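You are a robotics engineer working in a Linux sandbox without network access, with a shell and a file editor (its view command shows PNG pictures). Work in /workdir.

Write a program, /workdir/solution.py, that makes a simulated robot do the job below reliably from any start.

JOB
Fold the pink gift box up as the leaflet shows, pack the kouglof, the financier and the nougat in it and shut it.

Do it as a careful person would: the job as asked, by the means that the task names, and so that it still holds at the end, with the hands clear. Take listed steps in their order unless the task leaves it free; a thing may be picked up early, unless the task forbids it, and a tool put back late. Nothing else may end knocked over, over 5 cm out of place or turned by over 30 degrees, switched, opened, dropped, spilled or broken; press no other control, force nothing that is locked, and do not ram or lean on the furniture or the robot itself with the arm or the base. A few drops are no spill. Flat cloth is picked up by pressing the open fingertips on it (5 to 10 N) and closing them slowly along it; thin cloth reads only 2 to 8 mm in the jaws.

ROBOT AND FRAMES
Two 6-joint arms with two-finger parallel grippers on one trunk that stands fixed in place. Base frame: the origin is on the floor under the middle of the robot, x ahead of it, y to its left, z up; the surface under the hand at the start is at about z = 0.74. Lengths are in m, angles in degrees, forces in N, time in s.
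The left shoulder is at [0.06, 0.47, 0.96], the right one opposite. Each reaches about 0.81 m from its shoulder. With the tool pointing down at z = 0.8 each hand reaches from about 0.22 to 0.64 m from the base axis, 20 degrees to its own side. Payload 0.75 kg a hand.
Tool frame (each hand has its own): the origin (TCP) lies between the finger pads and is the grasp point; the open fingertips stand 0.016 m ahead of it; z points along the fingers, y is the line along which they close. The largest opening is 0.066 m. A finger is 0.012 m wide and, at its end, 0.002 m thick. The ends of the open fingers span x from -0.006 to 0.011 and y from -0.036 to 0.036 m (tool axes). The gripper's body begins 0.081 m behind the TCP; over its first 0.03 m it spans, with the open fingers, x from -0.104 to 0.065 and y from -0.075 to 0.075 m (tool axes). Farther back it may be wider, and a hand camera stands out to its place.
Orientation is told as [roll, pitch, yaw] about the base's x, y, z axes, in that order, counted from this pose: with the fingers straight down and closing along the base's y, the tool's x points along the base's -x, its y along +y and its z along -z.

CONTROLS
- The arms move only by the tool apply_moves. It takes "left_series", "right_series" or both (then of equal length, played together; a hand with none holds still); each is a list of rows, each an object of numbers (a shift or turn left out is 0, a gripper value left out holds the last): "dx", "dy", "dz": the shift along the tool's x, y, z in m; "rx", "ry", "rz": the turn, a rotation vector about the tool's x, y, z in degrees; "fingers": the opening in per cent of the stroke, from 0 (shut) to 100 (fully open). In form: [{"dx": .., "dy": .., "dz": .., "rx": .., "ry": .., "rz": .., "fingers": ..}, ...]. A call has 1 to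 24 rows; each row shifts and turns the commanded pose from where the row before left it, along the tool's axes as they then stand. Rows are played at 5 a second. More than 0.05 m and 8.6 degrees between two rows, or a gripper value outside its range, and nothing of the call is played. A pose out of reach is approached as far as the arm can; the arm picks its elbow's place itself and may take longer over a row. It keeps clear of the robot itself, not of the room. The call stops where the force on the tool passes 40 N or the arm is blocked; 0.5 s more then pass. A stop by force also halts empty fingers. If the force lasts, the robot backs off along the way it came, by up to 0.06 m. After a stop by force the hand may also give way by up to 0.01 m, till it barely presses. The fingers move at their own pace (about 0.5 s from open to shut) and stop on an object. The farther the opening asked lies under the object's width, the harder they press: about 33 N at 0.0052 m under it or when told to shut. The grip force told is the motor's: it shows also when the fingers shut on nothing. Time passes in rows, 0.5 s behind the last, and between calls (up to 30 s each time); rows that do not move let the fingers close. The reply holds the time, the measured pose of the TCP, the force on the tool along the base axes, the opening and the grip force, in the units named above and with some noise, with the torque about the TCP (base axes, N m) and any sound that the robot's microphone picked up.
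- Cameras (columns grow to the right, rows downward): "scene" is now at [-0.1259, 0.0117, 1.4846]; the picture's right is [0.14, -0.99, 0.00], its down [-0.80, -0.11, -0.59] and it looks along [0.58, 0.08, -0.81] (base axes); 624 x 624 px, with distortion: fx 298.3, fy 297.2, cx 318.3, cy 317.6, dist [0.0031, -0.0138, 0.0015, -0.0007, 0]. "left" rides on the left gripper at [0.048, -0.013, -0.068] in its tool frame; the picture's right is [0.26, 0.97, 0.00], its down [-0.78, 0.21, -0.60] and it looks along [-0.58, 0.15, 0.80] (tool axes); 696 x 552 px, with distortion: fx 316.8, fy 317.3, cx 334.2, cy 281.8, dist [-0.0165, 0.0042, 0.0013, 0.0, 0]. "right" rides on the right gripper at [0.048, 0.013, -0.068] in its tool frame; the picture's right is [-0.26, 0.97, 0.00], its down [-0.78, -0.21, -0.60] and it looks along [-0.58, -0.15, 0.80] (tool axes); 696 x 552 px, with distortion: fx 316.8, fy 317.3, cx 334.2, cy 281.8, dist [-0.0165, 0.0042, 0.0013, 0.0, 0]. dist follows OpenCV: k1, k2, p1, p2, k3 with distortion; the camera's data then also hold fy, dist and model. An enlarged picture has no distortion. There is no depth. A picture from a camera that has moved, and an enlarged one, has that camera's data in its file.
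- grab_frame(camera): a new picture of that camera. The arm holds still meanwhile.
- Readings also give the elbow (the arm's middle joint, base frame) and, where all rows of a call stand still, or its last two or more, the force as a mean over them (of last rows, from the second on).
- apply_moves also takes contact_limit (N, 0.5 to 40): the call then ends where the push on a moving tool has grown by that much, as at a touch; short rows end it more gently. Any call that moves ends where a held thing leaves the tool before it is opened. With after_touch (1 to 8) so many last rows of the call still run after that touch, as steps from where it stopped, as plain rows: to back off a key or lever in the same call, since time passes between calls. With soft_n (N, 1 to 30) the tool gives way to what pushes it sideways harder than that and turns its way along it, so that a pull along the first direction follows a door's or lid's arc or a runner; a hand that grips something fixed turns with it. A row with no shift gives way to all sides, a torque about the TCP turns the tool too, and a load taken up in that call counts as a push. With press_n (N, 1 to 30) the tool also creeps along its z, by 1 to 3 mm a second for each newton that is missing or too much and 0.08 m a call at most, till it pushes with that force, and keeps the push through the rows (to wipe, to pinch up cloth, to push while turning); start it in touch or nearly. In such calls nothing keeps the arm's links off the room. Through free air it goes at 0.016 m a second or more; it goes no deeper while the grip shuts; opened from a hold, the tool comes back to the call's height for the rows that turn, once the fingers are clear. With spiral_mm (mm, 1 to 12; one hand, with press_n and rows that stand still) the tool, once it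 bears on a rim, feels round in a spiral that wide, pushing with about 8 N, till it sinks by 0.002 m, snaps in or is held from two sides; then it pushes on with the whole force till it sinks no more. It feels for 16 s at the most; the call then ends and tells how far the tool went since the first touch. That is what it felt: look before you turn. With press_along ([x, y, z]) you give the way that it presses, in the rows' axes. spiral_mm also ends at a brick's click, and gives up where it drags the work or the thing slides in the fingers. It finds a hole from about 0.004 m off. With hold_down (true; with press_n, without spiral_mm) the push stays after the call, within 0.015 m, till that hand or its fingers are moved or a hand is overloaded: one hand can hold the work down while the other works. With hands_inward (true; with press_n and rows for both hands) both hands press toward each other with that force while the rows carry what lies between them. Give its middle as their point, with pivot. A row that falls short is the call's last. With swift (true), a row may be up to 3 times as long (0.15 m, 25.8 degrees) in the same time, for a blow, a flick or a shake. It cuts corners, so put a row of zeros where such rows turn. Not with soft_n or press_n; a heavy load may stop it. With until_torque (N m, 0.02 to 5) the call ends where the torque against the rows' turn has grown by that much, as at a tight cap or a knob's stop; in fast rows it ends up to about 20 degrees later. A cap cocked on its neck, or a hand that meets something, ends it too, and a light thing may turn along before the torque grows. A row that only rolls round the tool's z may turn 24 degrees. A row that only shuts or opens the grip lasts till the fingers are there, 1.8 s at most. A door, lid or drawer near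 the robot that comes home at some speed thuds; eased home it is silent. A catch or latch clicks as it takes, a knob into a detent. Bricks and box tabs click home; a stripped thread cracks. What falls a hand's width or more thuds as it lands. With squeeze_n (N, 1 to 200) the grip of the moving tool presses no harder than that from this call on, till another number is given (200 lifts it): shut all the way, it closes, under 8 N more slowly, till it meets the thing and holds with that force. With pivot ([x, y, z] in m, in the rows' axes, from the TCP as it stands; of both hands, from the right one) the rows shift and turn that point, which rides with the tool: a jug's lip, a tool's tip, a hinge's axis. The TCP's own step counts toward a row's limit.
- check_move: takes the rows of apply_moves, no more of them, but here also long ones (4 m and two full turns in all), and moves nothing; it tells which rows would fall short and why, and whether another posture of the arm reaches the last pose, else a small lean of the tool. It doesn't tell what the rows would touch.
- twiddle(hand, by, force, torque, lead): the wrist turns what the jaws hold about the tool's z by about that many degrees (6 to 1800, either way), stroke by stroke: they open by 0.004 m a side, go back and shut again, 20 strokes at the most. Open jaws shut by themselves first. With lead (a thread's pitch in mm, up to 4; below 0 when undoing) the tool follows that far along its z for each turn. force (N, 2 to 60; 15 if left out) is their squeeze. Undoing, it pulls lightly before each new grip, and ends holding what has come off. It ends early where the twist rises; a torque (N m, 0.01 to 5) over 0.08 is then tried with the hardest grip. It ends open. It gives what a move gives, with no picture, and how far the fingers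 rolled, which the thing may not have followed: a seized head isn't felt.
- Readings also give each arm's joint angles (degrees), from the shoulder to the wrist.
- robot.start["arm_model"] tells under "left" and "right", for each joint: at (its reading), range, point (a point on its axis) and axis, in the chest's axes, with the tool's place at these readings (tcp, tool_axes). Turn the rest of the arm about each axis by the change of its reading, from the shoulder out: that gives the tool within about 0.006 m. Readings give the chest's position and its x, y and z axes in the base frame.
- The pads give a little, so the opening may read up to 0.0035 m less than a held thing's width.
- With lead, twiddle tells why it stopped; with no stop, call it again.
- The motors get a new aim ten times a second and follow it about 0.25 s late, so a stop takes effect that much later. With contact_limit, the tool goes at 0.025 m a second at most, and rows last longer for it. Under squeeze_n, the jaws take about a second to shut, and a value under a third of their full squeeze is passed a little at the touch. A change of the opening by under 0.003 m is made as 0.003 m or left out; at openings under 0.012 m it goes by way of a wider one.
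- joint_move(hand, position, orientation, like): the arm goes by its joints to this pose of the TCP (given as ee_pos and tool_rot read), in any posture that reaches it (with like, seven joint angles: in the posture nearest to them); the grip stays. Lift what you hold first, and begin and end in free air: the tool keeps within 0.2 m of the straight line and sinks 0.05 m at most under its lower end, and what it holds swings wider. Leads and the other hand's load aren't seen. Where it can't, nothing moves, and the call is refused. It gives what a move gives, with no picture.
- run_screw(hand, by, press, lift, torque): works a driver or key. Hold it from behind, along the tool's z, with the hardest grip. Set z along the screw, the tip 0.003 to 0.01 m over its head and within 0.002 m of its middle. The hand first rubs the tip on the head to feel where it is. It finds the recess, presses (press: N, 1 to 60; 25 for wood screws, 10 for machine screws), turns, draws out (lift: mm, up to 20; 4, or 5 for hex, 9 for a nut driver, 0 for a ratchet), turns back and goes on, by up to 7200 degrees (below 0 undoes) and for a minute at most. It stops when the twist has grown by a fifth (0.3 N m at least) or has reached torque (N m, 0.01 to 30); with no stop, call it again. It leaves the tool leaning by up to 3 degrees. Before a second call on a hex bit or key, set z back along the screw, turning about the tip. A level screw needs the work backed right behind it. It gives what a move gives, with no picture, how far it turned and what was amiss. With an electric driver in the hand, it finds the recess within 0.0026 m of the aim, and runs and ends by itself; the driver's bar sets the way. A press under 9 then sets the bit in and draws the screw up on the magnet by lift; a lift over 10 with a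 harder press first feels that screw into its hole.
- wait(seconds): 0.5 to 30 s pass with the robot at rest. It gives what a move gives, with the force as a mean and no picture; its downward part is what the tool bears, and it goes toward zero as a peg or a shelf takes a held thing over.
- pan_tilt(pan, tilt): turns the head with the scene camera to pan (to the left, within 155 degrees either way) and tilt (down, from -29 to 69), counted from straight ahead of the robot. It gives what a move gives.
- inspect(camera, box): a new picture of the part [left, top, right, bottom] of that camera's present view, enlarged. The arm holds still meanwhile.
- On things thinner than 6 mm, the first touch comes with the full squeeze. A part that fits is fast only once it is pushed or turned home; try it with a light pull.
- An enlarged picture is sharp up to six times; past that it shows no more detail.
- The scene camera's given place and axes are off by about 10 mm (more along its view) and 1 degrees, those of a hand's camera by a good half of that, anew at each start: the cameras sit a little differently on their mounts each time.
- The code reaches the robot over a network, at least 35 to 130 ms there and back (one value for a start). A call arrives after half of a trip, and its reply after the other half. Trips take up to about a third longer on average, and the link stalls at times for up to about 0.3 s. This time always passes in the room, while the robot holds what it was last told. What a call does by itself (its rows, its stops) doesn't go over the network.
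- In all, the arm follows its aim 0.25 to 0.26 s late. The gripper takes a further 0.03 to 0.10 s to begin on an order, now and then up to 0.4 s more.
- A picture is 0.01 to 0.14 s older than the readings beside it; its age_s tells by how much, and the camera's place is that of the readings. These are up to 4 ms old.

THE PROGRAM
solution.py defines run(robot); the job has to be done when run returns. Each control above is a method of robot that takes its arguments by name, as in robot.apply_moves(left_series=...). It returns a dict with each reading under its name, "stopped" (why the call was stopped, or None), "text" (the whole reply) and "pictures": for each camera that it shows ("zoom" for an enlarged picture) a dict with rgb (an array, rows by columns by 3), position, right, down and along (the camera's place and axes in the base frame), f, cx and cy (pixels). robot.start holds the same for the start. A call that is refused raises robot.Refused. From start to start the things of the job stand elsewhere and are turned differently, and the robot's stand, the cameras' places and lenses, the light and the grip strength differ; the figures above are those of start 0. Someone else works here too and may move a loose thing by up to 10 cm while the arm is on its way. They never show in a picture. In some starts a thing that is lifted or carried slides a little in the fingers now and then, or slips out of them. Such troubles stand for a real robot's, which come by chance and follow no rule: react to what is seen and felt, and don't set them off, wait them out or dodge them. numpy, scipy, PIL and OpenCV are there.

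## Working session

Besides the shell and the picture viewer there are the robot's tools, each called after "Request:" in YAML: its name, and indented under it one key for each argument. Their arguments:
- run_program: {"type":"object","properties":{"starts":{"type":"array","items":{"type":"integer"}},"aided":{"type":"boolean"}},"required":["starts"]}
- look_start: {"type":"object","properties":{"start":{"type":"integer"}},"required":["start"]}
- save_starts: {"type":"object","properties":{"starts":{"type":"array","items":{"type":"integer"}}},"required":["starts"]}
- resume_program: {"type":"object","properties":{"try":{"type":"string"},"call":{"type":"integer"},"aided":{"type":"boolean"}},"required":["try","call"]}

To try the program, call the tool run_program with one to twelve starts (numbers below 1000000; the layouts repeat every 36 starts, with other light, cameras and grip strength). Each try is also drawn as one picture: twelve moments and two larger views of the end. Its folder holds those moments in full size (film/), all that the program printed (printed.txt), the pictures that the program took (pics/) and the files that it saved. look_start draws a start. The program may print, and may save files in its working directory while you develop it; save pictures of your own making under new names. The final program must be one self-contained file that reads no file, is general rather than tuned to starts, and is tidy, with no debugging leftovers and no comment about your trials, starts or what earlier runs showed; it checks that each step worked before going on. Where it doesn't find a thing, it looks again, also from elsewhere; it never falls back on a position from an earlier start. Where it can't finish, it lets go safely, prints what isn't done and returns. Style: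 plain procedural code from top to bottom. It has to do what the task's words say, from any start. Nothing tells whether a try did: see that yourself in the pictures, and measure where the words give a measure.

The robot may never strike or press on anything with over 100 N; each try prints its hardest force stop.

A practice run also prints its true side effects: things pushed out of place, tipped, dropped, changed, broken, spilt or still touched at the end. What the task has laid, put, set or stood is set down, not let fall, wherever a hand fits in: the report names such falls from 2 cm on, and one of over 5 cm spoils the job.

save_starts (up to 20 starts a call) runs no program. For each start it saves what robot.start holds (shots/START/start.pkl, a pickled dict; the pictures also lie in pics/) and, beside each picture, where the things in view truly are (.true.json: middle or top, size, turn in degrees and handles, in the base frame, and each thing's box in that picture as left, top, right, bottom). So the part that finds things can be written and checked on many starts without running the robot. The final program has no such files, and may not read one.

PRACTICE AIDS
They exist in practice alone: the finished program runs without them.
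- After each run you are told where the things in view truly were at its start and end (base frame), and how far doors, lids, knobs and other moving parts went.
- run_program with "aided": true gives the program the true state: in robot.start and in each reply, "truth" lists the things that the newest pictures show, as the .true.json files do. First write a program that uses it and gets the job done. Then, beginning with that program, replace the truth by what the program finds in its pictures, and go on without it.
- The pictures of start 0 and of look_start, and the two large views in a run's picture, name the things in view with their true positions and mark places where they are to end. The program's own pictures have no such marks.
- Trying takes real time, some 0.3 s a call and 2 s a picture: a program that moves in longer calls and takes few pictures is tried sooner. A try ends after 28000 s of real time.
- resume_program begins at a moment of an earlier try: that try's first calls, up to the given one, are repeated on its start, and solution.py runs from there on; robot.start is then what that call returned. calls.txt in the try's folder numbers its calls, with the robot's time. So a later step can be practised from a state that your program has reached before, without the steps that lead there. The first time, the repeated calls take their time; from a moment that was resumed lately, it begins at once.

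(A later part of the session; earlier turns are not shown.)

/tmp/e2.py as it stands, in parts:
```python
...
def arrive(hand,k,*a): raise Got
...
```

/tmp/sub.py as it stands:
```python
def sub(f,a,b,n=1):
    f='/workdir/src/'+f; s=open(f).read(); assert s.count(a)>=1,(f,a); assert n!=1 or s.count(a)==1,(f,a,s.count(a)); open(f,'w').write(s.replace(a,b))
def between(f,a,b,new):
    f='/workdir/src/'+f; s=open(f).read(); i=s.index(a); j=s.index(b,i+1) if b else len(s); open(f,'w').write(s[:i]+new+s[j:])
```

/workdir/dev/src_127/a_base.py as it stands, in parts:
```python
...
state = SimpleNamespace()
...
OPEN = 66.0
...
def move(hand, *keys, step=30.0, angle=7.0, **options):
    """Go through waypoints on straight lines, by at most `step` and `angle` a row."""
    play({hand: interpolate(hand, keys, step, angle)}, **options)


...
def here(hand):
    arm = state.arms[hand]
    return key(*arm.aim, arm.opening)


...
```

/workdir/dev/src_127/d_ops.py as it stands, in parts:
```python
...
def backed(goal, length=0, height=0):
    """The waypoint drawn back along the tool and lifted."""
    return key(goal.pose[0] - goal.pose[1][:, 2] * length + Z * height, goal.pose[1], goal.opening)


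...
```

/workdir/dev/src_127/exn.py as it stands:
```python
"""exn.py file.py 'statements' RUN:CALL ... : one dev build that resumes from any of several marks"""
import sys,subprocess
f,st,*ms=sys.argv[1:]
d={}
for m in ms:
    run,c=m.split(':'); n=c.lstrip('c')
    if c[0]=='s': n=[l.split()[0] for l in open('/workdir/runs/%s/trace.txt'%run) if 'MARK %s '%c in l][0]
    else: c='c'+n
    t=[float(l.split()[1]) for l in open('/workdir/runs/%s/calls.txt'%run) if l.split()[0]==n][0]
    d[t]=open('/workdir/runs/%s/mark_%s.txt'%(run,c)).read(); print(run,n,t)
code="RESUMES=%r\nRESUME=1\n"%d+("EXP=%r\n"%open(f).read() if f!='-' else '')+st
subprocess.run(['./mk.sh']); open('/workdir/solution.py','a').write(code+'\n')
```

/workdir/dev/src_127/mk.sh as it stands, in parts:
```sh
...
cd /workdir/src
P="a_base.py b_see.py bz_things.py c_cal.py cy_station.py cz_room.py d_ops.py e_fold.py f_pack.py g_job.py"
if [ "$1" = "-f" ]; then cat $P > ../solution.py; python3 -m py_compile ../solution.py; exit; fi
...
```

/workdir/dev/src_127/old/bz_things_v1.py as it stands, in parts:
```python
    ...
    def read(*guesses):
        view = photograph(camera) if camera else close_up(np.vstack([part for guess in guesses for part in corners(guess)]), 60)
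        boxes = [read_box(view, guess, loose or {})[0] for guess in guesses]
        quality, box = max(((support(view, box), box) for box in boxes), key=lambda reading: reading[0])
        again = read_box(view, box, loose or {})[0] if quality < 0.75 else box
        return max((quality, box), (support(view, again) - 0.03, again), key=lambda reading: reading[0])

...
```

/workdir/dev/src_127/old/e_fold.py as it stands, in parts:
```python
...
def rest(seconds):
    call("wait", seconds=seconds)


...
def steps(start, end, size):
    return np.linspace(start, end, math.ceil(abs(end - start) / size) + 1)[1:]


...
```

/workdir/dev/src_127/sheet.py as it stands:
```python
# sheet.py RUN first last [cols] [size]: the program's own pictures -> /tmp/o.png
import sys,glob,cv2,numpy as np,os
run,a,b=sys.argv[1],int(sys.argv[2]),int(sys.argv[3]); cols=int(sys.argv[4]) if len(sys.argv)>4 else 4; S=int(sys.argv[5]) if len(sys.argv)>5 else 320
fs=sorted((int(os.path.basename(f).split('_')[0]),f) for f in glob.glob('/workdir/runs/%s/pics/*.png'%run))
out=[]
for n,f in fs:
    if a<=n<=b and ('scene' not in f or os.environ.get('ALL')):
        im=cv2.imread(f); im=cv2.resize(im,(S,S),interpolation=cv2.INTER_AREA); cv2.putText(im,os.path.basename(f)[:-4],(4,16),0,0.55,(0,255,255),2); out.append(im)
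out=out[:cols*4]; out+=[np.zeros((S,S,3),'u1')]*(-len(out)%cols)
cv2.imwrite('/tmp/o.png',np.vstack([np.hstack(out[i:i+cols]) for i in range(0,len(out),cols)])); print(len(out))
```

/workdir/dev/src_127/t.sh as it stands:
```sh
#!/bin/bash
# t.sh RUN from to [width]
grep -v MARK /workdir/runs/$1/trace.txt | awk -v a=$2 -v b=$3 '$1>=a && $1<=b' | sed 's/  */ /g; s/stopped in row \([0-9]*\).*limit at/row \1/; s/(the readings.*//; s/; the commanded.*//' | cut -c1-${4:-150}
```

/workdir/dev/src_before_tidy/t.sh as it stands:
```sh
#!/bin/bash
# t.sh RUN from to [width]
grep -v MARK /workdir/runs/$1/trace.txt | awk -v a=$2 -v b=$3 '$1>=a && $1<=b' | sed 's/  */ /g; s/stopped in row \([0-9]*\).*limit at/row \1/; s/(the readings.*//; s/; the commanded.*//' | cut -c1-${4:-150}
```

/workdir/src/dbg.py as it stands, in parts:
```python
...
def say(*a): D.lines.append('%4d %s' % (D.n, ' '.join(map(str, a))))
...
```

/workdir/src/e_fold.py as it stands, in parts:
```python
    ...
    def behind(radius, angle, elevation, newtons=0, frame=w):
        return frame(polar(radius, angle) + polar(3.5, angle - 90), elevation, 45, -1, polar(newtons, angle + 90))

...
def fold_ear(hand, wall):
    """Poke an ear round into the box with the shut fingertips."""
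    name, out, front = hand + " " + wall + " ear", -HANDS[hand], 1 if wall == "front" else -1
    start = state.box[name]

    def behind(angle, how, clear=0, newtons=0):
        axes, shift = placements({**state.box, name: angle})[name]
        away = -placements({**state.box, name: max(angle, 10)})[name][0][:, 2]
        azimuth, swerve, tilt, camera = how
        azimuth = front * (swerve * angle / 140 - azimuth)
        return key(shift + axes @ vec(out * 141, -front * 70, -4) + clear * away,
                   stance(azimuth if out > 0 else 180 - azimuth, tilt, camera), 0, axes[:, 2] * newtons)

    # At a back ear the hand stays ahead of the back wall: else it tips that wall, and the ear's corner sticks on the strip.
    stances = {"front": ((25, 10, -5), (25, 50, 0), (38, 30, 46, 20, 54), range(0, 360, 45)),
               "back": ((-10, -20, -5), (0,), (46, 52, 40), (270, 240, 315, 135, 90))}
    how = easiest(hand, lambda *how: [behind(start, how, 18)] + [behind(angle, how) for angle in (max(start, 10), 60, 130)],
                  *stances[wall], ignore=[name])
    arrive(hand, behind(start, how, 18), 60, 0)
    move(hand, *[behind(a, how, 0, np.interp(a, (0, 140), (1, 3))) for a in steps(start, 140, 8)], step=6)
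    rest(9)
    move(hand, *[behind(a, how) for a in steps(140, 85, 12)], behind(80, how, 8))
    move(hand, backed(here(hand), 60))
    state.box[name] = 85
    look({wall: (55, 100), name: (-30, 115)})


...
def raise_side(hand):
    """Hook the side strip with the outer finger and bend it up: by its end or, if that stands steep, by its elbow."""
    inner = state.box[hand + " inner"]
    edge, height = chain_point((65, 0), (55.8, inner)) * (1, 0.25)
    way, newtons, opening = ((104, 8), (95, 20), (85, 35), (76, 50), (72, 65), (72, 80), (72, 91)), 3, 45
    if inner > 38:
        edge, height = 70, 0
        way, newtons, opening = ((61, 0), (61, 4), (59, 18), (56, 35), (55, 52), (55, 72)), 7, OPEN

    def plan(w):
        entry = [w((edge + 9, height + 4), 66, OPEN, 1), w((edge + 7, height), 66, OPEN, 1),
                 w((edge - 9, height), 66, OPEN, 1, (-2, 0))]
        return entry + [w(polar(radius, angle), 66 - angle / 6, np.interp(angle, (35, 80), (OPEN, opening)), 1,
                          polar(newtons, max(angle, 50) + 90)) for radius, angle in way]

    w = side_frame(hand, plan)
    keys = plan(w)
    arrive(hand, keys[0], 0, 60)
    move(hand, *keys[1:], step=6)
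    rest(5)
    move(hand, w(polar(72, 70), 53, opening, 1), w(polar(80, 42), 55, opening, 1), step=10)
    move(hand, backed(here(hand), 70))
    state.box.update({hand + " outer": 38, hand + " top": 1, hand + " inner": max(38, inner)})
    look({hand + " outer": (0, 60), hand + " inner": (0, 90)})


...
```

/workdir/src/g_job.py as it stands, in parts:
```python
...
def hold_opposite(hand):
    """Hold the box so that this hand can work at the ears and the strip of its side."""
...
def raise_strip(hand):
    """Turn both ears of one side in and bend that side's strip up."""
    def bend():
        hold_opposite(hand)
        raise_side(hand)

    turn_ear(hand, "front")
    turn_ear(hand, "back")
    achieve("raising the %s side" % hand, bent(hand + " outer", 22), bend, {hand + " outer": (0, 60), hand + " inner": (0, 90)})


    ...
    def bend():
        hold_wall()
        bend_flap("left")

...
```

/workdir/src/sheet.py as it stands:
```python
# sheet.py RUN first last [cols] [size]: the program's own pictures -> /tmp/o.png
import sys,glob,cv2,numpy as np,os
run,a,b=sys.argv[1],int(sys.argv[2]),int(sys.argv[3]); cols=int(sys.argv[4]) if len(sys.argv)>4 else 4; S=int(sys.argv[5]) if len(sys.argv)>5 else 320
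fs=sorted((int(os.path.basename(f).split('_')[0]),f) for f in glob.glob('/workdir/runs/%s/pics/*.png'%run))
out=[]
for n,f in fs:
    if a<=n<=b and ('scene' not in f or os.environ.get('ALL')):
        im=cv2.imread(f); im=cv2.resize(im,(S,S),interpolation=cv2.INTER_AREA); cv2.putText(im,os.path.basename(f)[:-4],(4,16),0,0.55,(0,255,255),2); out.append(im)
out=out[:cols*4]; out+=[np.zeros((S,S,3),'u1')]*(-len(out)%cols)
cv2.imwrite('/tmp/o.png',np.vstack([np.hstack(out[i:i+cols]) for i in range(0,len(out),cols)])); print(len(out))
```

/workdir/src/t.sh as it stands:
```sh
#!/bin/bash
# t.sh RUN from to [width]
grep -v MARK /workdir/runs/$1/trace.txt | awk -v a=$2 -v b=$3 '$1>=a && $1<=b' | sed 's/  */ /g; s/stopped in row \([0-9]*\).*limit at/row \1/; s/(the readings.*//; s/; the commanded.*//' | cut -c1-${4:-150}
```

Request:
resume_program:
  try: "132_start48"
  call: 520
  aided: true

```text
start 48: the program ran to its end; ended at 1605 s after 321 calls; force stops 0; side effects: wj parcel is still touched; picture: runs/133_start48/film.png
truly, at the start (base frame, m): pink gift box middle [0.285, 0.036, 0.741], turned -77.0 degrees; kouglof middle [0.525, -0.321, 0.755], turned 7.0 degrees; pink gift box inside top [0.289, 0.037, 0.743], turned -77.0 degrees; financier middle [0.515, -0.241, 0.753], turned 7.0 degrees; nougat middle [0.505, -0.162, 0.754], turned 7.0 degrees; pink gift box right inner wall middle [0.331, -0.16, 0.741], turned to 0.0 degrees (shut 90.0, open 0.0); pink gift box right wall top middle [0.324, -0.129, 0.741], turned to -0.0 degrees (shut 90.0, open 0.0); pink gift box back wall middle [0.364, 0.055, 0.741], turned to -0.0 degrees (shut 90.0, open 0.0); gold cake dish middle [0.515, -0.241, 0.744], turned 7.0 degrees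; pink gift box front wall middle [0.207, 0.018, 0.741], turned to 0.0 degrees (shut 90.0, open 0.0); twine spool middle [0.365, -0.44, 0.757], turned 180.0 degrees; pink gift box left outer wall middle [0.254, 0.17, 0.741], turned to -0.0 degrees (shut 90.0, open 0.0); pink gift box left back ear middle [0.333, 0.178, 0.741], turned to 0.0 degrees (shut 90.0, open 0.0); pink gift box right outer wall middle [0.317, -0.098, 0.741], turned to -0.0 degrees (shut 90.0, open 0.0); pink gift box left front ear middle [0.179, 0.142, 0.741], turned to -0.0 degrees (shut 90.0, open 0.0); pink gift box left wall top middle [0.246, 0.202, 0.741], turned to -0.0 degrees (shut 90.0, open 0.0)
truly, at the end (base frame, m): pink gift box middle [0.338, 0.113, 0.741], turned -80.0 degrees; kouglof middle [0.525, -0.321, 0.755], turned 7.0 degrees; pink gift box inside top [0.342, 0.114, 0.743], turned -80.0 degrees; financier middle [0.515, -0.241, 0.753], turned 7.0 degrees; nougat middle [0.505, -0.162, 0.754], turned 7.0 degrees; pink gift box left back ear middle [0.349, 0.225, 0.77], turned to 82.3 degrees (shut 90.0, open 0.0); pink gift box right wall top middle [0.357, 0.01, 0.8], turned to 86.9 degrees (shut 90.0, open 0.0); pink gift box left outer wall middle [0.314, 0.249, 0.742], turned to 0.1 degrees (shut 90.0, open 0.0); pink gift box left front ear middle [0.26, 0.228, 0.769], turned to -9.6 degrees (shut 90.0, open 0.0); pink gift box front wall middle [0.287, 0.104, 0.77], turned to 88.2 degrees (shut 90.0, open 0.0); pink gift box right inner wall middle [0.356, 0.013, 0.772], turned to 92.4 degrees (shut 90.0, open 0.0); pink gift box right outer wall middle [0.358, 0.006, 0.771], turned to 89.5 degrees (shut 90.0, open 0.0); pink gift box right front ear middle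 [0.328, 0.004, 0.77], turned to 89.4 degrees (shut 90.0, open 0.0); pink gift box right lid wing middle [0.434, 0.011, 0.845], turned to -1.2 degrees (shut 90.0, open 0.0); pink gift box back wall middle [0.39, 0.123, 0.771], turned to 88.0 degrees (shut 90.0, open 0.0); pink gift box right back ear middle [0.387, 0.015, 0.77], turned to 89.4 degrees (shut 90.0, open 0.0)
truly, parts that move: pink gift box right inner wall turns from 90 (shut) to 0 (open) degrees: 0 at the start, 0 to 154.8 on the way, 92.4 at the end; pink gift box right wall top turns from 90 (shut) to 0 (open) degrees: -0 at the start, -2 to 98.3 on the way, 86.9 at the end; pink gift box back wall turns from 90 (shut) to 0 (open) degrees: -0 at the start, -0 to 152.8 on the way, 88 at the end; pink gift box front wall turns from 90 (shut) to 0 (open) degrees: 0 at the start, 0 to 146.2 on the way, 88.2 at the end; pink gift box left outer wall turns from 90 (shut) to 0 (open) degrees: -0 at the start, -0.1 to 0.3 on the way, 0.1 at the end; pink gift box left back ear turns from 90 (shut) to 0 (open) degrees: 0 at the start, -51.5 to 139.2 on the way, 82.3 at the end; pink gift box right outer wall turns from 90 (shut) to 0 (open) degrees: -0 at the start, -0.1 to 90.5 on the way, 89.5 at the end; pink gift box left front ear turns from 90 (shut) to 0 (open) degrees: -0 at the start, -22.9 to 0.2 on the way, -9.6 at the end
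    plan r (-45,8,90) | box 5
    look (331 110 -80) front 87 | q 0.97  rt 49!29 ri 67!85
    pressed r[51 -7 1 e 0 -2 -2 F -1 1 21 g0]
    look (331 109 -80)  | q 0.97  rt 49!29 ri 68!85
square_back left
    plan l (20,-1) | other -7 box -2
    grip l[-105 25 30 e 0 -2 -3 F 2 -0 3 g2] r[50 -7 0 e 0 -2 -2 F -3 0 21 g0]
    peak (329 110 -79) back 93 lbe 96 rbe 88 l[-102 17 23 e -1 -4 -3 F 2 7 11 g2] r[49 -8 1 e -0 -3 -2 F 0 0 21 g0]
    look (328 110 -79) back 89 lbe 82 rbe 85 | q 0.97  rt 49!29 ri 68!85
    pressed l[-65 -10 3 e 1 -0 0 F 3 2 22 g0]
crease_top right
    peak (328 108 -79) rfe 92 rbe 92 rt 26 ri 95 l[-64 -10 3 e 0 0 0 F 3 1 23 g0] r[99 -15 59 e -5 -8 -3 F -0 -11 24 g0]
    look (328 108 -78) rbe 84 | q 0.97  rt 60!27 ri 61!94
roll_over right
    STOP stopped in row 3 (right hand): the held thing left the tool; the commanded pose is now the measured one
    look (328 109 -78) rfe 89 rt 30 ri 89 | q 0.98  rt 48!30 ri 71!89
    look (326 111 -78)  | q 0.98 
    look (326 111 -78)  | q 0.98  rfe 34!89
    pressed l[-64 -10 3 e 1 0 1 F 5 1 22 g0]
    look (326 111 -78)  | q 0.98  rfe 33!89
crease_top right
    peak (327 112 -78) rfe 119 rbe 117 ro 55 rt 27 ri 94 l[-64 -9 3 e 1 1 0 F 4 1 22 g0] r[97 -14 58 e -7 -7 -4 F 3 -12 26 g0]
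    look (327 112 -78) rfe 96 rbe 84 ro 51 | q 0.97  rfe 33!96 rt 60!28 ri 62!93
roll_over right
    STOP stopped in row 3 (right hand): the held thing left the tool; the commanded pose is now the measured one
    STOP stopped in row 7 (right hand): the held thing left the tool; the commanded pose is now the measured one
    look (327 112 -78) rfe 89 rt 30 ri 89 | q 0.98  rfe 33!89 rt 47!30 ri 70!89
    look (326 114 -78)  | q 0.97 
carry [330. 110. -81.]
    look (326 114 -78)  | q 0.97 
    look (326 114 -78) back 86 | q 0.97  rfe 31!89 ri 67!89
    grip l[-40 -51 32 e -0 2 0 F 2 1 -1 g2]
    look (338 112 -80)  | q 0.97  rfe 30!89
    pressed l[-65 -9 3 e 1 1 -0 F 3 1 21 g0]
    look (339 112 -80)  | q 0.98  rfe 29!89
crease_top right
    peak (338 112 -80) rbe 103 ro 82 rt 97 ri 4 l[-65 -9 3 e 0 1 -0 F 4 1 21 g0] r[105 -7 57 e 0 -0 -5 F 6 -5 25 g0]
    look (338 112 -80) rbe 84 ro 52 rt 56 ri 36 | q 0.97  rfe 30!90 rt 27!56 ri 68!36
roll_over right
    STOP stopped in row 6 (right hand): the held thing left the tool; the commanded pose is now the measured one
    look (338 113 -80) ro 90 rt 76 ri 103 | q 0.96  rfe 99!89
click_home right
    heard: click
    look (338 113 -80) rbe 89 rt 87 ri 92 | q 0.95  rfe 99!89
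```

Request:
resume_program:
  try: "115_start27"
  call: 557
  aided: true

```text
start 27: the program ran to its end; ended at 2525 s after 886 calls; force stops 0; side effects: none; picture: runs/134_start27/film.png
truly, at the start (base frame, m): pink gift box middle [0.339, 0.189, 0.741], turned -84.0 degrees; kouglof middle [0.433, -0.209, 0.755], turned -30.0 degrees; pink gift box inside top [0.343, 0.19, 0.743], turned -84.0 degrees; financier middle [0.473, -0.14, 0.753], turned -30.0 degrees; nougat middle [0.513, -0.07, 0.754], turned -30.0 degrees; pink gift box front wall middle [0.259, 0.18, 0.741], turned to 0.0 degrees (shut 90.0, open 0.0); pink gift box right inner wall middle [0.362, -0.011, 0.741], turned to 0.0 degrees (shut 90.0, open 0.0); pink gift box back wall middle [0.419, 0.199, 0.741], turned to -0.0 degrees (shut 90.0, open 0.0); pink gift box right front ear middle [0.275, 0.054, 0.741], turned to -0.0 degrees (shut 90.0, open 0.0); pink gift box right outer wall middle [0.355, 0.053, 0.741], turned to -0.0 degrees (shut 90.0, open 0.0); pink gift box right wall top middle [0.358, 0.021, 0.741], turned to -0.0 degrees (shut 90.0, open 0.0); gold cake dish middle [0.473, -0.14, 0.744], turned -30.0 degrees; pink gift box left front ear middle [0.246, 0.307, 0.741], turned to -0.0 degrees (shut 90.0, open 0.0); pink gift box left outer wall middle [0.324, 0.326, 0.741], turned to -0.0 degrees (shut 90.0, open 0.0); pink gift box right back ear middle [0.432, 0.072, 0.741], turned to 0.0 degrees (shut 90.0, open 0.0); pink gift box left back ear middle [0.403, 0.325, 0.741], turned to 0.0 degrees (shut 90.0, open 0.0)
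truly, at the end (base frame, m): pink gift box middle [0.353, 0.12, 0.741], turned -93.0 degrees; kouglof middle [0.433, -0.209, 0.755], turned -30.0 degrees; pink gift box inside top [0.357, 0.12, 0.743], turned -93.0 degrees; financier middle [0.473, -0.14, 0.753], turned -30.0 degrees; nougat middle [0.513, -0.07, 0.754], turned -30.0 degrees; pink gift box left inner wall middle [0.362, 0.318, 0.759], turned to 21.2 degrees (shut 90.0, open 0.0); pink gift box left lid wing middle [0.433, 0.234, 0.845], turned to -0.7 degrees (shut 90.0, open 0.0); pink gift box left wall top middle [0.361, 0.289, 0.747], turned to 0.2 degrees (shut 90.0, open 0.0); twine spool middle [0.415, -0.34, 0.757], turned 180.0 degrees; pink gift box left front ear middle [0.329, 0.226, 0.769], turned to 90.4 degrees (shut 90.0, open 0.0); pink gift box left outer wall middle [0.359, 0.257, 0.744], turned to 4.7 degrees (shut 90.0, open 0.0); pink gift box left back ear middle [0.388, 0.228, 0.77], turned to 76.6 degrees (shut 90.0, open 0.0); pink gift box tuck flap middle [0.452, 0.115, 0.915], turned to 18.4 degrees (shut 90.0, open 0.0); pink gift box lid middle [0.428, 0.116, 0.845], turned to -24.1 degrees (shut 90.0, open 0.0); twine spool middle [0.535, -0.34, 0.757], turned 180.0 degrees; pink gift box front wall middle [0.302, 0.122, 0.77], turned to 90.2 degrees (shut 90.0, open 0.0)
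truly, parts that move: pink gift box front wall turns from 90 (shut) to 0 (open) degrees: 0 at the start, 0 to 149.4 on the way, 90.2 at the end; pink gift box right inner wall turns from 90 (shut) to 0 (open) degrees: 0 at the start, 0 to 109.4 on the way, 92.8 at the end; pink gift box back wall turns from 90 (shut) to 0 (open) degrees: -0 at the start, -0 to 154.8 on the way, 88.5 at the end; pink gift box right front ear turns from 90 (shut) to 0 (open) degrees: -0 at the start, -31.8 to 151.6 on the way, 89.4 at the end; pink gift box right outer wall turns from 90 (shut) to 0 (open) degrees: -0 at the start, -0.1 to 90.5 on the way, 89.5 at the end; pink gift box right wall top turns from 90 (shut) to 0 (open) degrees: -0 at the start, -0.5 to 94 on the way, 86.5 at the end; pink gift box left front ear turns from 90 (shut) to 0 (open) degrees: -0 at the start, -31.8 to 152 on the way, 90.4 at the end; pink gift box left outer wall turns from 90 (shut) to 0 (open) degrees: -0 at the start, -0.1 to 7.2 on the way, 4.7 at the end
 0.97 
    plan r (0,26,180) | q2 -1 box -7
PRINT While raising the left side: the right arm does not reach [329. 161. 754.].
withdraw
    look (327 186 -97)  | q 0.97 
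    plan r (0,26,180) | q2 -1 box -7
PRINT While raising the left side: the right arm does not reach [329. 161. 754.].
withdraw
    look (327 186 -97)  | q 0.97 
carry [ 360.  120. -102.]
    look (327 186 -97)  | q 0.97 
    grip l[-39 -48 32 e 2 3 -0 F 0 0 1 g2]
    plan r (-45,20,90) | box 4
    pressed r[31 0 3 e 1 0 1 F -4 1 24 g0]
raise_side left
    peak (356 117 -102)  l[-83 -5 89 e 7 -1 2 F -0 -2 1 g44] r[30 1 3 e 1 0 1 F -1 1 24 g0]
    look (356 117 -102) li 45 | q 0.96 
    look (356 115 -102)  | q 0.97 
    plan r (-45,20,90) | box 4
    pressed r[31 -0 3 e 1 -0 -0 F -6 1 24 g0]
raise_side left
    peak (356 114 -102)  l[-85 -9 81 e 14 -1 6 F -0 1 -2 g66] r[31 -0 3 e 2 -0 -0 F -3 -0 23 g0]
    look (356 114 -102) li 21 | q 0.96 
    look (355 111 -102)  | q 0.97 
PRINT While locking the left wall: raising the left side did not work.
withdraw
    look (355 111 -102)  | q 0.97 
    pressed r[31 0 3 e 1 -0 2 F 4 -1 23 g0]
fold_ear left back
    peak (358 104 -105) lo -0 li 36 l[-110 42 23 e -28 17 2 F -17 -8 13 g0] r[35 3 3 e 6 3 1 F 8 -2 30 g0]
    look (358 105 -105) lo 4 li 32 | q 0.96 
    look (358 104 -105)  | q 0.97 
    pressed r[31 1 3 e 1 1 1 F -2 0 23 g0]
raise_side left
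    peak (358 104 -105)  l[-84 -6 89 e 6 -2 1 F -0 -2 1 g45] r[31 1 3 e 1 1 1 F -3 -0 24 g0]
    look (358 104 -105) li 46 | q 0.96 
    look (357 101 -105)  | q 0.97 
    pressed r[32 1 3 e 1 0 -0 F -5 1 24 g0]
raise_side left
    peak (357 100 -105)  l[-85 -13 80 e 15 -3 6 F -0 1 -1 g66] r[31 1 3 e 2 0 -1 F -5 1 22 g0]
    look (357 100 -105) li 21 | q 0.96 
    look (356 97 -105)  | q 0.97 
carry [360. 130. -92.]
    look (356 97 -105)  | q 0.97 
    grip l[-41 -52 30 e -1 -1 -2 F -0 1 4 g2]
    pressed r[32 1 3 e 2 1 1 F -2 0 26 g0]
raise_side left
    peak (354 124 -92)  l[-84 -5 90 e 5 -1 2 F -1 -2 1 g45] r[32 1 3 e 2 1 1 F -2 1 25 g0]
    look (354 124 -92) li 48 | q 0.95 
    look (354 122 -92)  | q 0.97 
    pressed r[31 0 3 e 1 0 3 F -0 0 25 g0]
raise_side left
    peak (353 121 -93)  l[-87 -10 81 e 13 -2 7 F 1 1 -2 g66] r[31 0 3 e 1 0 3 F -0 -0 26 g0]
    look (353 121 -93) li 21 | q 0.96 
    look (353 120 -93)  | q 0.97 
PRINT While locking the left wall: raising the left side did not work.
withdraw
    look (353 120 -93)  | q 0.97 
#1443 NOT DONE stage 9 locking the left wall did not work
```

```bash
cd /workdir/src; ls ../runs/134_start27 | head -30 | tr '\n' ' '; grep -n -B6 -A4 "fold_ear" ../runs/134_start27/trace.txt | grep -v MARK | sed 's/  */ /g' | cut -c1-150 | head -70; ./t.sh 133_start48 520 560 150
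```

```text
calls.txt film film.png log00.pkl mark_c1017.txt mark_c1037.txt mark_c1064.txt mark_c1081.txt mark_c1103.txt mark_c1137.txt mark_c1154.txt mark_c1155.txt mark_c1171.txt mark_c1180.txt mark_c1189.txt mark_c1194.txt mark_c1218.txt mark_c1248.txt mark_c1267.txt mark_c1283.txt mark_c1314.txt mark_c1345.txt mark_c1363.txt mark_c1390.txt mark_c1425.txt mark_c1442.txt mark_c1443.txt mark_c557.txt mark_c575.txt mark_c593.txt 2- 564 k0 (329 100 -100) front 88 back 88 lid -23 flap 19 lfe 81 lbe 81 lt -3 li 3 rfe 89 rbe 89 ro 90 rt 87 ri 92 l[-147 1 19 e -7 8 3 F -8 -2 10 g66
3- 566 k2 (329 100 -100) lfe 101 lbe 77 lo 5 lt 0 li 20 l[-131 -5 25 e 8 1 4 F 2 3 -2 g66] r[32 -0 2 e 2 -0 -0 F -3 2 25 g0]
4- 568 k4 (329 100 -100) lfe 90 l[-116 -6 56 e 10 0 5 F 0 -1 -2 g66] r[32 -0 2 e 2 -0 -0 F -4 1 24 g0]
5- 570 k6 (329 100 -100) l[-87 -9 79 e 12 -2 5 F 0 1 -1 g66] r[32 -0 2 e 2 -0 -0 F -4 1 24 g0]
6- 572 peak (329 100 -100) l[-86 -8 81 e 13 -1 7 F 0 -0 -1 g66] r[32 -0 2 e 2 -0 -0 F -4 1 24 g0]
7- 575 look (329 100 -100) | q 0.97 
8: 575 fold_ear left back
9- 583 peak (332 93 -103) lo -0 li 32 l[-108 41 21 e -27 16 -0 F -18 -6 11 g0] r[37 3 2 e 8 3 -1 F 10 -2 29 g0]
10- 586 look (332 93 -103) lo 4 | q 0.97 
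11- 593 look (332 93 -103) | q 0.97 
12- 593 carry [330. 110. -97.]
--
60- 799 look (323 51 -97) li 22 | q 0.97 
61- 806 look (321 47 -97) | q 0.96 
62- 806 PRINT While locking the left wall: raising the left side did not work.
63- 806 withdraw
64- 807 look (321 47 -97) | q 0.96 
65- 816 pressed r[32 -1 3 e 2 -1 -1 F -5 3 24 g0]
66: 817 fold_ear left back
67- 826 peak (326 37 -101) lo -0 li 37 l[-108 44 21 e -26 19 -0 F -20 -8 15 g0] r[40 3 2 e 10 3 -1 F 6 -1 29 g0]
68- 829 look (326 37 -101) lo 4 li 34 | q 0.97 
69- 836 look (326 37 -101) | q 0.97 
70- 836 carry [330. 60. -97.]
--
98- 971 look (304 73 -102) li 22 | q 0.93 
99- 978 look (303 72 -102) | q 0.94 
100- 978 PRINT While locking the left wall: raising the left side did not work.
101- 978 withdraw
102- 979 look (303 72 -102) | q 0.95 
103- 989 pressed r[31 1 2 e 1 1 -0 F -4 1 24 g0]
104: 990 fold_ear left back
105- 997 peak (307 65 -106) lo -0 li 38 l[-107 42 22 e -25 17 1 F -18 -8 14 g0] r[37 4 2 e 7 4 -0 F 4 -0 28 g0]
106-1000 look (307 65 -106) lo 4 li 34 | q 0.96 
107-1007 look (307 64 -106) | q 0.97 
108-1016 pressed r[32 1 2 e 2 1 -1 F 0 -1 24 g0]
--
169-1259 look (356 114 -102) li 21 | q 0.96 
170-1267 look (355 111 -102) | q 0.97 
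171-1267 PRINT While locking the left wall: raising the left side did not work.
172-1267 withdraw
173-1268 look (355 111 -102) | q 0.97 
174-1282 pressed r[31 0 3 e 1 -0 2 F 4 -1 23 g0]
175:1283 fold_ear left back
176-1290 peak (358 104 -105) lo -0 li 36 l[-110 42 23 e -28 17 2 F -17 -8 13 g0] r[35 3 3 e 6 3 1 F 8 -2 30 g0]
177-1293 look (358 105 -105) lo 4 li 32 | q 0.96 
178-1300 look (358 104 -105) | q 0.97 
179-1313 pressed r[31 1 3 e 1 1 1 F -2 0 23 g0]
 520 raise_side right
 526 k0 (322 116 -81) front 74 back 77 lid -16 flap 20 lfe -10 lbe -27 li 24 rfe 96 rbe 84 ro 12 ri 76 l[-29 -34 3 e 0 -0 0 F 3 2 25 g0] r[138 -7 16 e
 528 k2 (322 116 -81) ro 28 l[-29 -34 3 e 0 -0 0 F 2 2 25 g0] r[129 -4 29 e -10 2 8 F -3 3 -2 g66]
 530 k4 (322 116 -81) ro 53 l[-29 -34 3 e 0 -0 0 F 2 2 25 g0] r[115 -8 59 e -11 -2 8 F -1 1 -3 g66]
 532 k6 (322 116 -81) rbe 87 ro 82 l[-29 -34 3 e 0 -0 0 F 3 1 26 g0] r[92 -11 78 e -7 -4 4 F 4 -1 0 g66]
 534 peak (322 116 -81) l[-29 -34 3 e 0 -0 0 F 2 2 25 g0] r[89 -11 80 e -10 -4 6 F 3 -2 2 g66]
 537 look (322 116 -81) ro 46 | q 0.96 
 557 pressed r[31 -0 1 e 1 -1 0 F 1 -1 24 g0]
 558 fold_ear left back
```

```bash
cd /workdir/src; ls ../runs/134_start27/pics | sort -n | head -24 | grep png | tr '\n' ' '; python3 sheet.py 134_start27 0 31 3 500
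```

```text
611_zoom.png 618_zoom.png 620_zoom.png 622_zoom.png 624_zoom.png 626_zoom.png 629_zoom.png 638_zoom.png 641_zoom.png 648_zoom.png 649_zoom.png 652_zoom.png Traceback (most recent call last):
  File "/workdir/src/sheet.py", line 10, in <module>
    cv2.imwrite('/tmp/o.png',np.vstack([np.hstack(out[i:i+cols]) for i in range(0,len(out),cols)])); print(len(out))
                             ~~~~~~~~~^^^^^^^^^^^^^^^^^^^^^^^^^^^^^^^^^^^^^^^^^^^^^^^^^^^^^^^^^^^^
    return _nx.concatenate(arrs, 0, dtype=dtype, casting=casting)
           ~~~~~~~~~~~~~~~^^^^^^^^^^^^^^^^^^^^^^^^^^^^^^^^^^^^^^^
ValueError: need at least one array to concatenate
```

View /tmp/o.png

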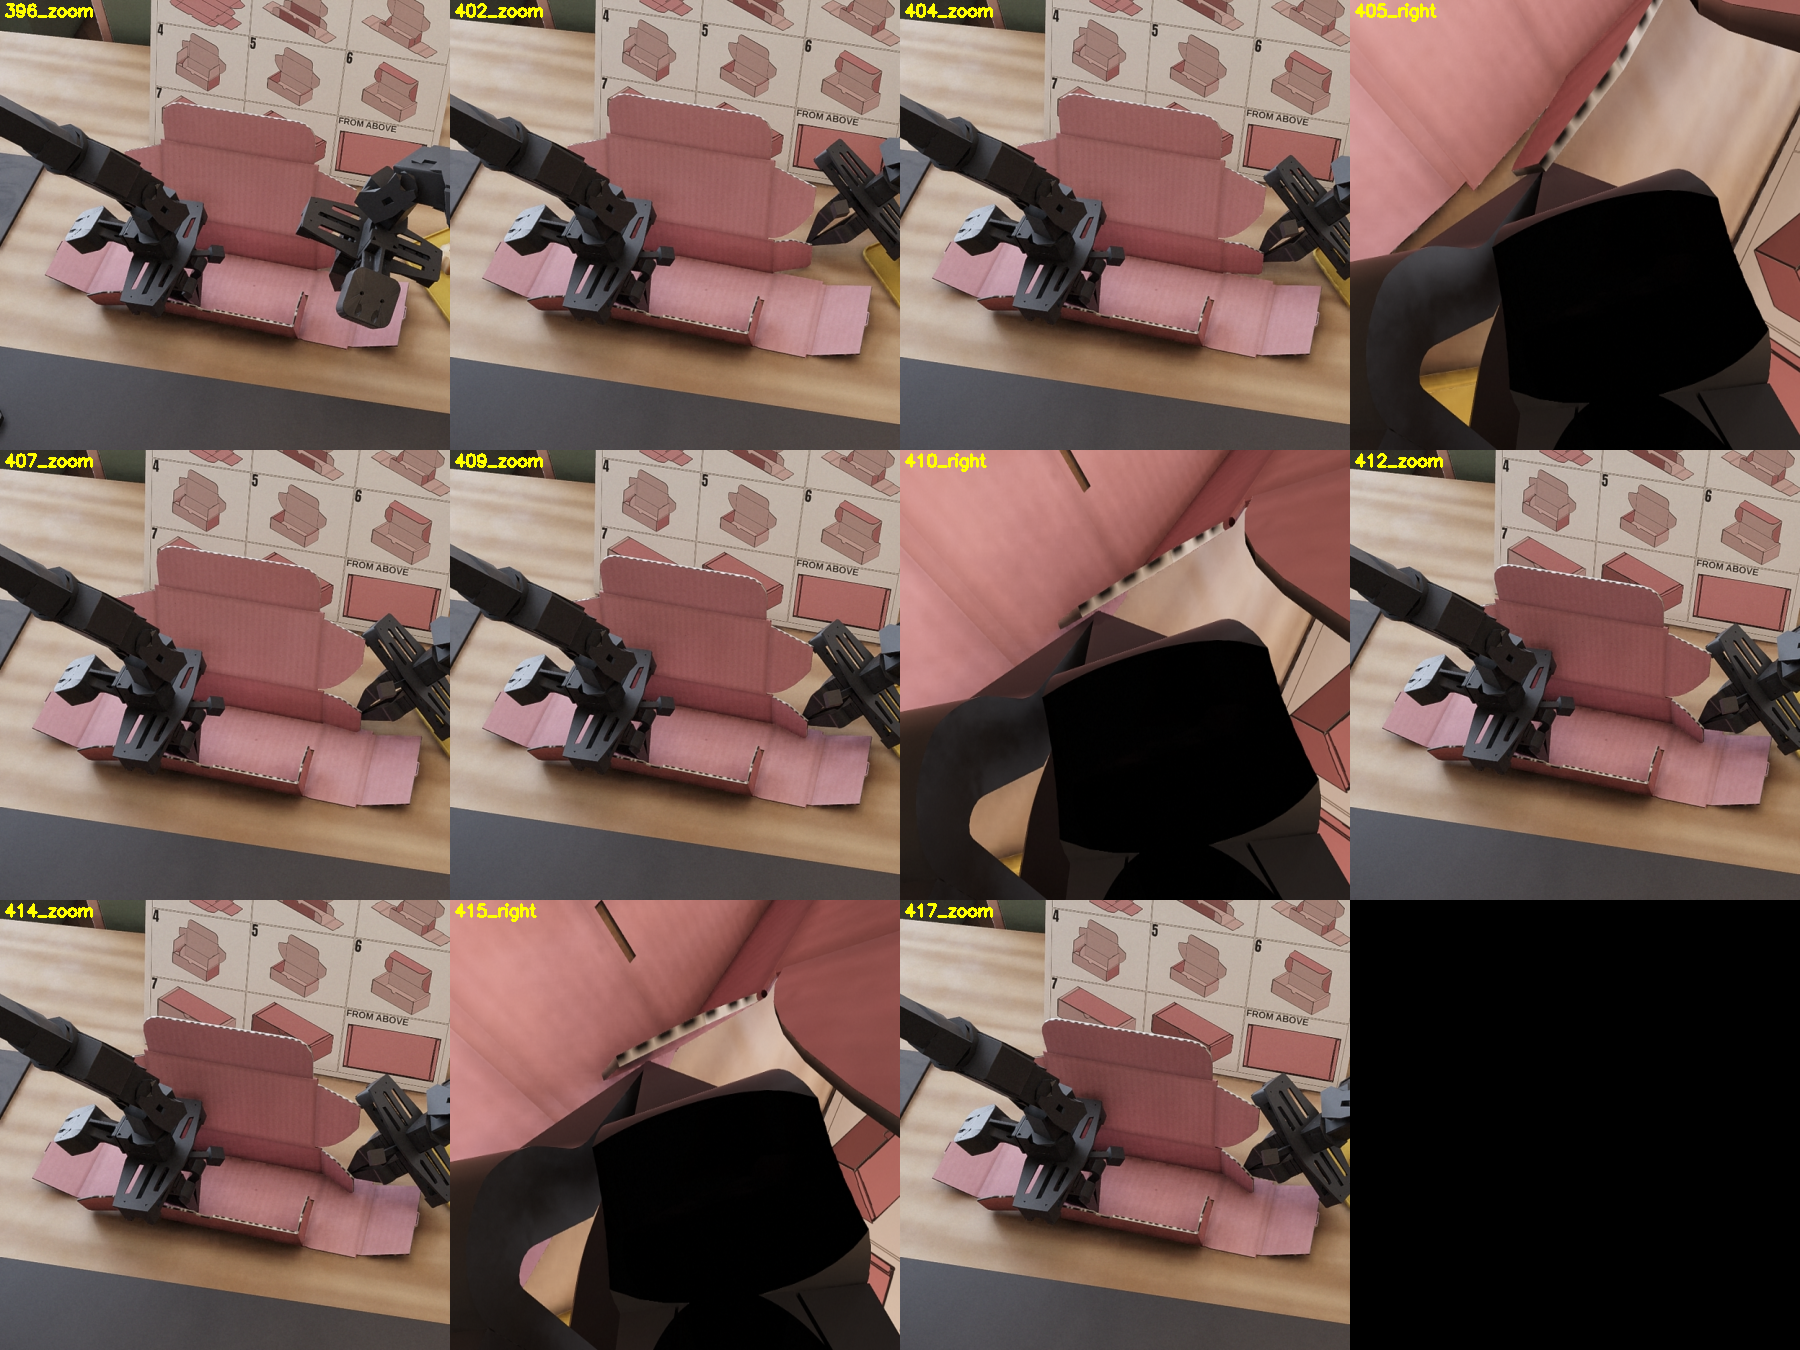

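```bash
cd /workdir/src; python3 sheet.py 134_start27 626 649 3 460
```

```text
6
```

View /tmp/o.png

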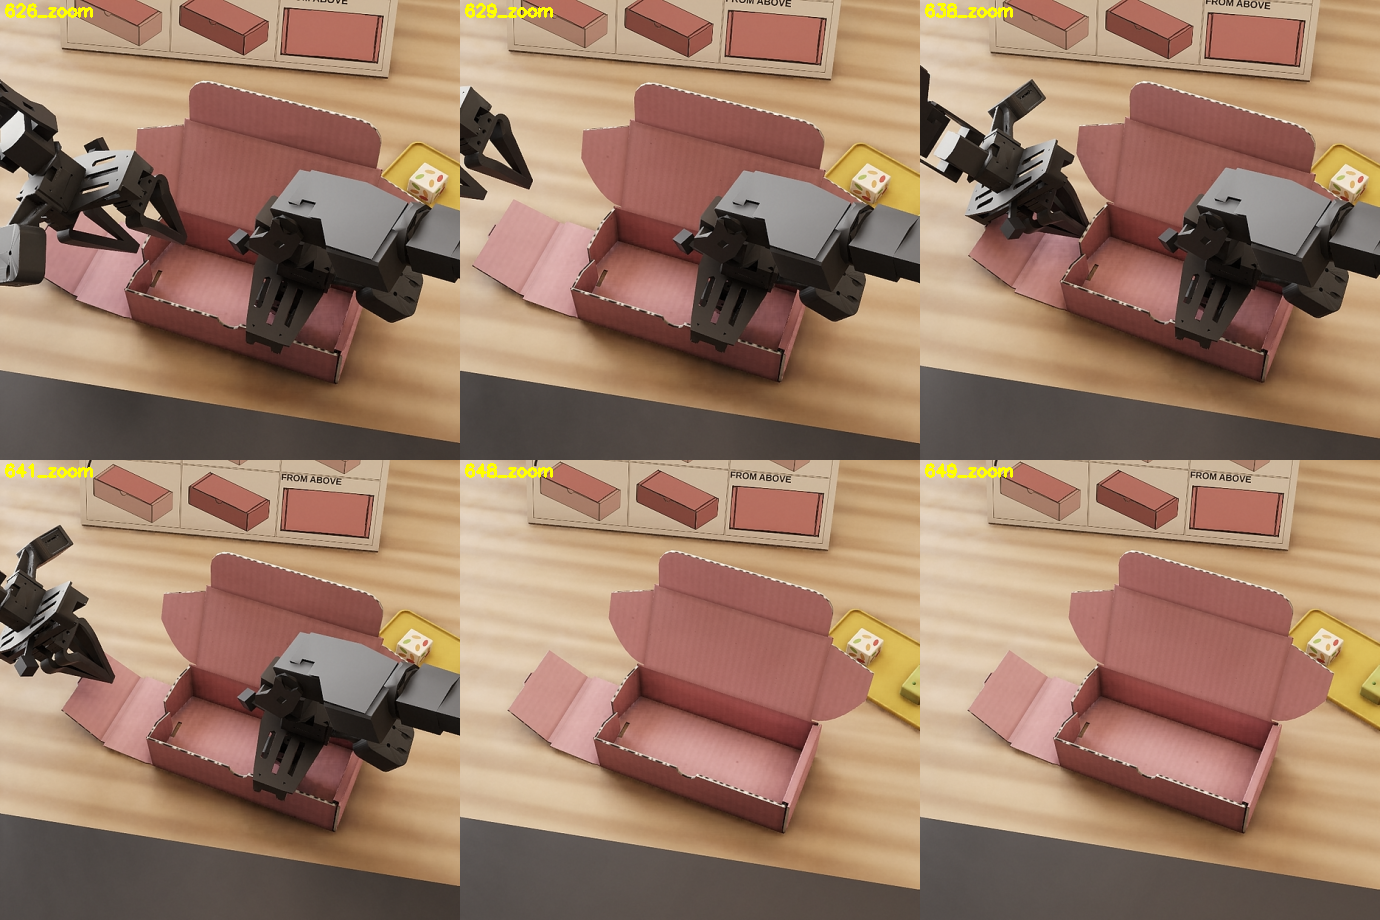

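```bash
cd /workdir/src; cat > /tmp/p.py <<'E'
exec(open('/tmp/sub.py').read())
between('e_fold.py','    # At a back ear the hand stays','    move(hand, backed(here(hand), 60))\n    state.box[name] = 85','''    stances = (25, 10, -5), (25, 50, 0), (38, 30, 46, 20, 54), range(0, 360, 45)
    if wall == "back":
        # The hand stays ahead of the back wall: else it tips that wall, and the ear's corner sticks on the side strip.
        stances = (-10, -20, -5), (0,), *(((40, 46), (270, 240, 315, 135, 90)) if start < 50 else stances[2:])
    how = easiest(hand, lambda *how: [behind(start, how, 18)] + [behind(angle, how) for angle in (max(start, 10), 60, 100, 130)],
                  *stances, ignore=[name])
    arrive(hand, behind(start, how, 18), 60, 0)
    move(hand, *[behind(a, how, 0, np.interp(a, (0, 140), (1, 3))) for a in steps(start, 142 - 2 * front, 8)], step=6)
    rest(9)
    move(hand, *[behind(a, how) for a in steps(140, 85, 12)], behind(80, how, 8))
''')
sub('e_fold.py','''    if inner > 38:
        edge, height = 70, 0
        way, newtons, opening = ((61, 0), (61, 4), (59, 18), (56, 35), (55, 52), (55, 72)), 7, OPEN
''','''    if inner > 55:
        height, way, newtons, opening = 0, ((61, 0), (61, 4), (59, 18), (56, 35), (55, 52), (55, 66)), 6, OPEN
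''')
sub('g_job.py','''    def bend():
        hold_opposite(hand)
        raise_side(hand)
''','''    def bend():
        # Where only the strip's end has risen between walls that are locked, an ear stands on its root.
        for wall in ("back", "front") if state.locked and state.box[hand + " inner"] > 35 else ():
            hold_opposite(hand)
            fold_ear(hand, wall)
        hold_opposite(hand)
        raise_side(hand)
''')
E
python3 /tmp/p.py; cat > /tmp/x.py <<'E'
_ea=easiest
def easiest(*a,**k):
    r=_ea(*a,**k); say('how',r); return r
hand='left'
for wall_ in ('back','front'):
    hold_opposite(hand)
    fold_ear(hand,wall_)
hold_opposite(hand)
raise_side(hand)
E
python3 exn.py /tmp/x.py "QUIET=3000; D.trace=set()" 115_start27:557
```

```text
115_start27 557 960.2
```

Request:
resume_program:
  try: "115_start27"
  call: 557
  aided: true

```text
start 27: the program ran to its end; ended at 1028 s after 31 calls; force stops 0; side effects: wj parcel is still touched; picture: runs/135_start27/film.png
truly, at the start (base frame, m): pink gift box middle [0.339, 0.189, 0.741], turned -84.0 degrees; kouglof middle [0.433, -0.209, 0.755], turned -30.0 degrees; pink gift box inside top [0.343, 0.19, 0.743], turned -84.0 degrees; financier middle [0.473, -0.14, 0.753], turned -30.0 degrees; nougat middle [0.513, -0.07, 0.754], turned -30.0 degrees; pink gift box front wall middle [0.259, 0.18, 0.741], turned to 0.0 degrees (shut 90.0, open 0.0); pink gift box right inner wall middle [0.362, -0.011, 0.741], turned to 0.0 degrees (shut 90.0, open 0.0); pink gift box back wall middle [0.419, 0.199, 0.741], turned to -0.0 degrees (shut 90.0, open 0.0); pink gift box right front ear middle [0.275, 0.054, 0.741], turned to -0.0 degrees (shut 90.0, open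 0.0); pink gift box right outer wall middle [0.355, 0.053, 0.741], turned to -0.0 degrees (shut 90.0, open 0.0); pink gift box right wall top middle [0.358, 0.021, 0.741], turned to -0.0 degrees (shut 90.0, open 0.0); gold cake dish middle [0.473, -0.14, 0.744], turned -30.0 degrees; pink gift box left front ear middle [0.246, 0.307, 0.741], turned to -0.0 degrees (shut 90.0, open 0.0); pink gift box left outer wall middle [0.324, 0.326, 0.741], turned to -0.0 degrees (shut 90.0, open 0.0); pink gift box right back ear middle [0.432, 0.072, 0.741], turned to 0.0 degrees (shut 90.0, open 0.0); pink gift box left back ear middle [0.403, 0.325, 0.741], turned to 0.0 degrees (shut 90.0, open 0.0)
truly, at the end (base frame, m): pink gift box middle [0.329, 0.1, 0.741], turned -100.0 degrees; pink gift box inside top [0.333, 0.099, 0.743], turned -100.0 degrees; financier middle [0.473, -0.14, 0.753], turned -30.0 degrees; nougat middle [0.513, -0.07, 0.754], turned -30.0 degrees; pink gift box front wall middle [0.277, 0.109, 0.77], turned to 88.5 degrees (shut 90.0, open 0.0); pink gift box back wall middle [0.38, 0.091, 0.771], turned to 88.4 degrees (shut 90.0, open 0.0); pink gift box right inner wall middle [0.311, 0.0, 0.772], turned to 92.4 degrees (shut 90.0, open 0.0); pink gift box right outer wall middle [0.31, -0.007, 0.771], turned to 89.5 degrees (shut 90.0, open 0.0); pink gift box right front ear middle [0.281, 0.002, 0.77], turned to 89.4 degrees (shut 90.0, open 0.0); pink gift box right wall top middle [0.311, -0.004, 0.8], turned to 86.9 degrees (shut 90.0, open 0.0); pink gift box left inner wall middle [0.361, 0.286, 0.772], turned to 48.0 degrees (shut 90.0, open 0.0); pink gift box lid middle [0.402, 0.087, 0.845], turned to -23.1 degrees (shut 90.0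, open 0.0); pink gift box left lid wing middle [0.422, 0.204, 0.845], turned to -0.8 degrees (shut 90.0, open 0.0); pink gift box left wall top middle [0.358, 0.267, 0.749], turned to 1.1 degrees (shut 90.0, open 0.0); pink gift box right lid wing middle [0.381, -0.029, 0.845], turned to 0.9 degrees (shut 90.0, open 0.0); pink gift box left back ear middle [0.376, 0.196, 0.77], turned to 95.7 degrees (shut 90.0, open 0.0)
truly, parts that move: pink gift box front wall turns from 90 (shut) to 0 (open) degrees: 0 at the start, 0 to 88.5 on the way, 88.5 at the end; pink gift box right inner wall turns from 90 (shut) to 0 (open) degrees: 0 at the start, 0 to 92.4 on the way, 92.4 at the end; pink gift box back wall turns from 90 (shut) to 0 (open) degrees: -0 at the start, -0 to 88.4 on the way, 88.4 at the end; pink gift box right front ear turns from 90 (shut) to 0 (open) degrees: -0 at the start, -0 to 89.4 on the way, 89.4 at the end; pink gift box right outer wall turns from 90 (shut) to 0 (open) degrees: -0 at the start, -0 to 89.5 on the way, 89.5 at the end; pink gift box right wall top turns from 90 (shut) to 0 (open) degrees: -0 at the start, -0 to 86.9 on the way, 86.9 at the end; pink gift box left front ear turns from 90 (shut) to 0 (open) degrees: -0 at the start, -0 to 157.7 on the way, 94.3 at the end; pink gift box left outer wall turns from 90 (shut) to 0 (open) degrees: -0 at the start, -0 to 6.5 on the way, 6.5 at the end
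fold_ear left back
    plan l (-20,0,30,270) | box 4
how (-20, 0, 30, 270)
    peak (329 100 -100) front 88 back 88 lid -23 flap 19 lfe 75 lbe 161 lo 6 li 47 rfe 89 rbe 90 ro 90 rt 87 ri 92 l[-79 32 22 e 1 5 1 F -1 -3 1 g0] r[32 -0 2 e 2 -0 -0 F -4 1 24 g0]
    look (329 100 -100) lbe 96 | q 0.96 
fold_ear left front
how (25, 25, 30, 0)
    peak (329 100 -100) lfe 157 l[-78 -29 20 e 3 -4 -1 F -2 -1 1 g0] r[32 -0 2 e 2 -0 -0 F -4 1 24 g0]
    look (329 100 -100) lfe 94 | q 0.97 
raise_side left
how (90, 8, 0, 0)
    peak (329 100 -100)  l[-84 -9 90 e 6 -3 2 F -1 -1 3 g44] r[32 -0 2 e 2 -0 -0 F -2 0 23 g0]
    look (329 100 -100)  | q 0.97
```

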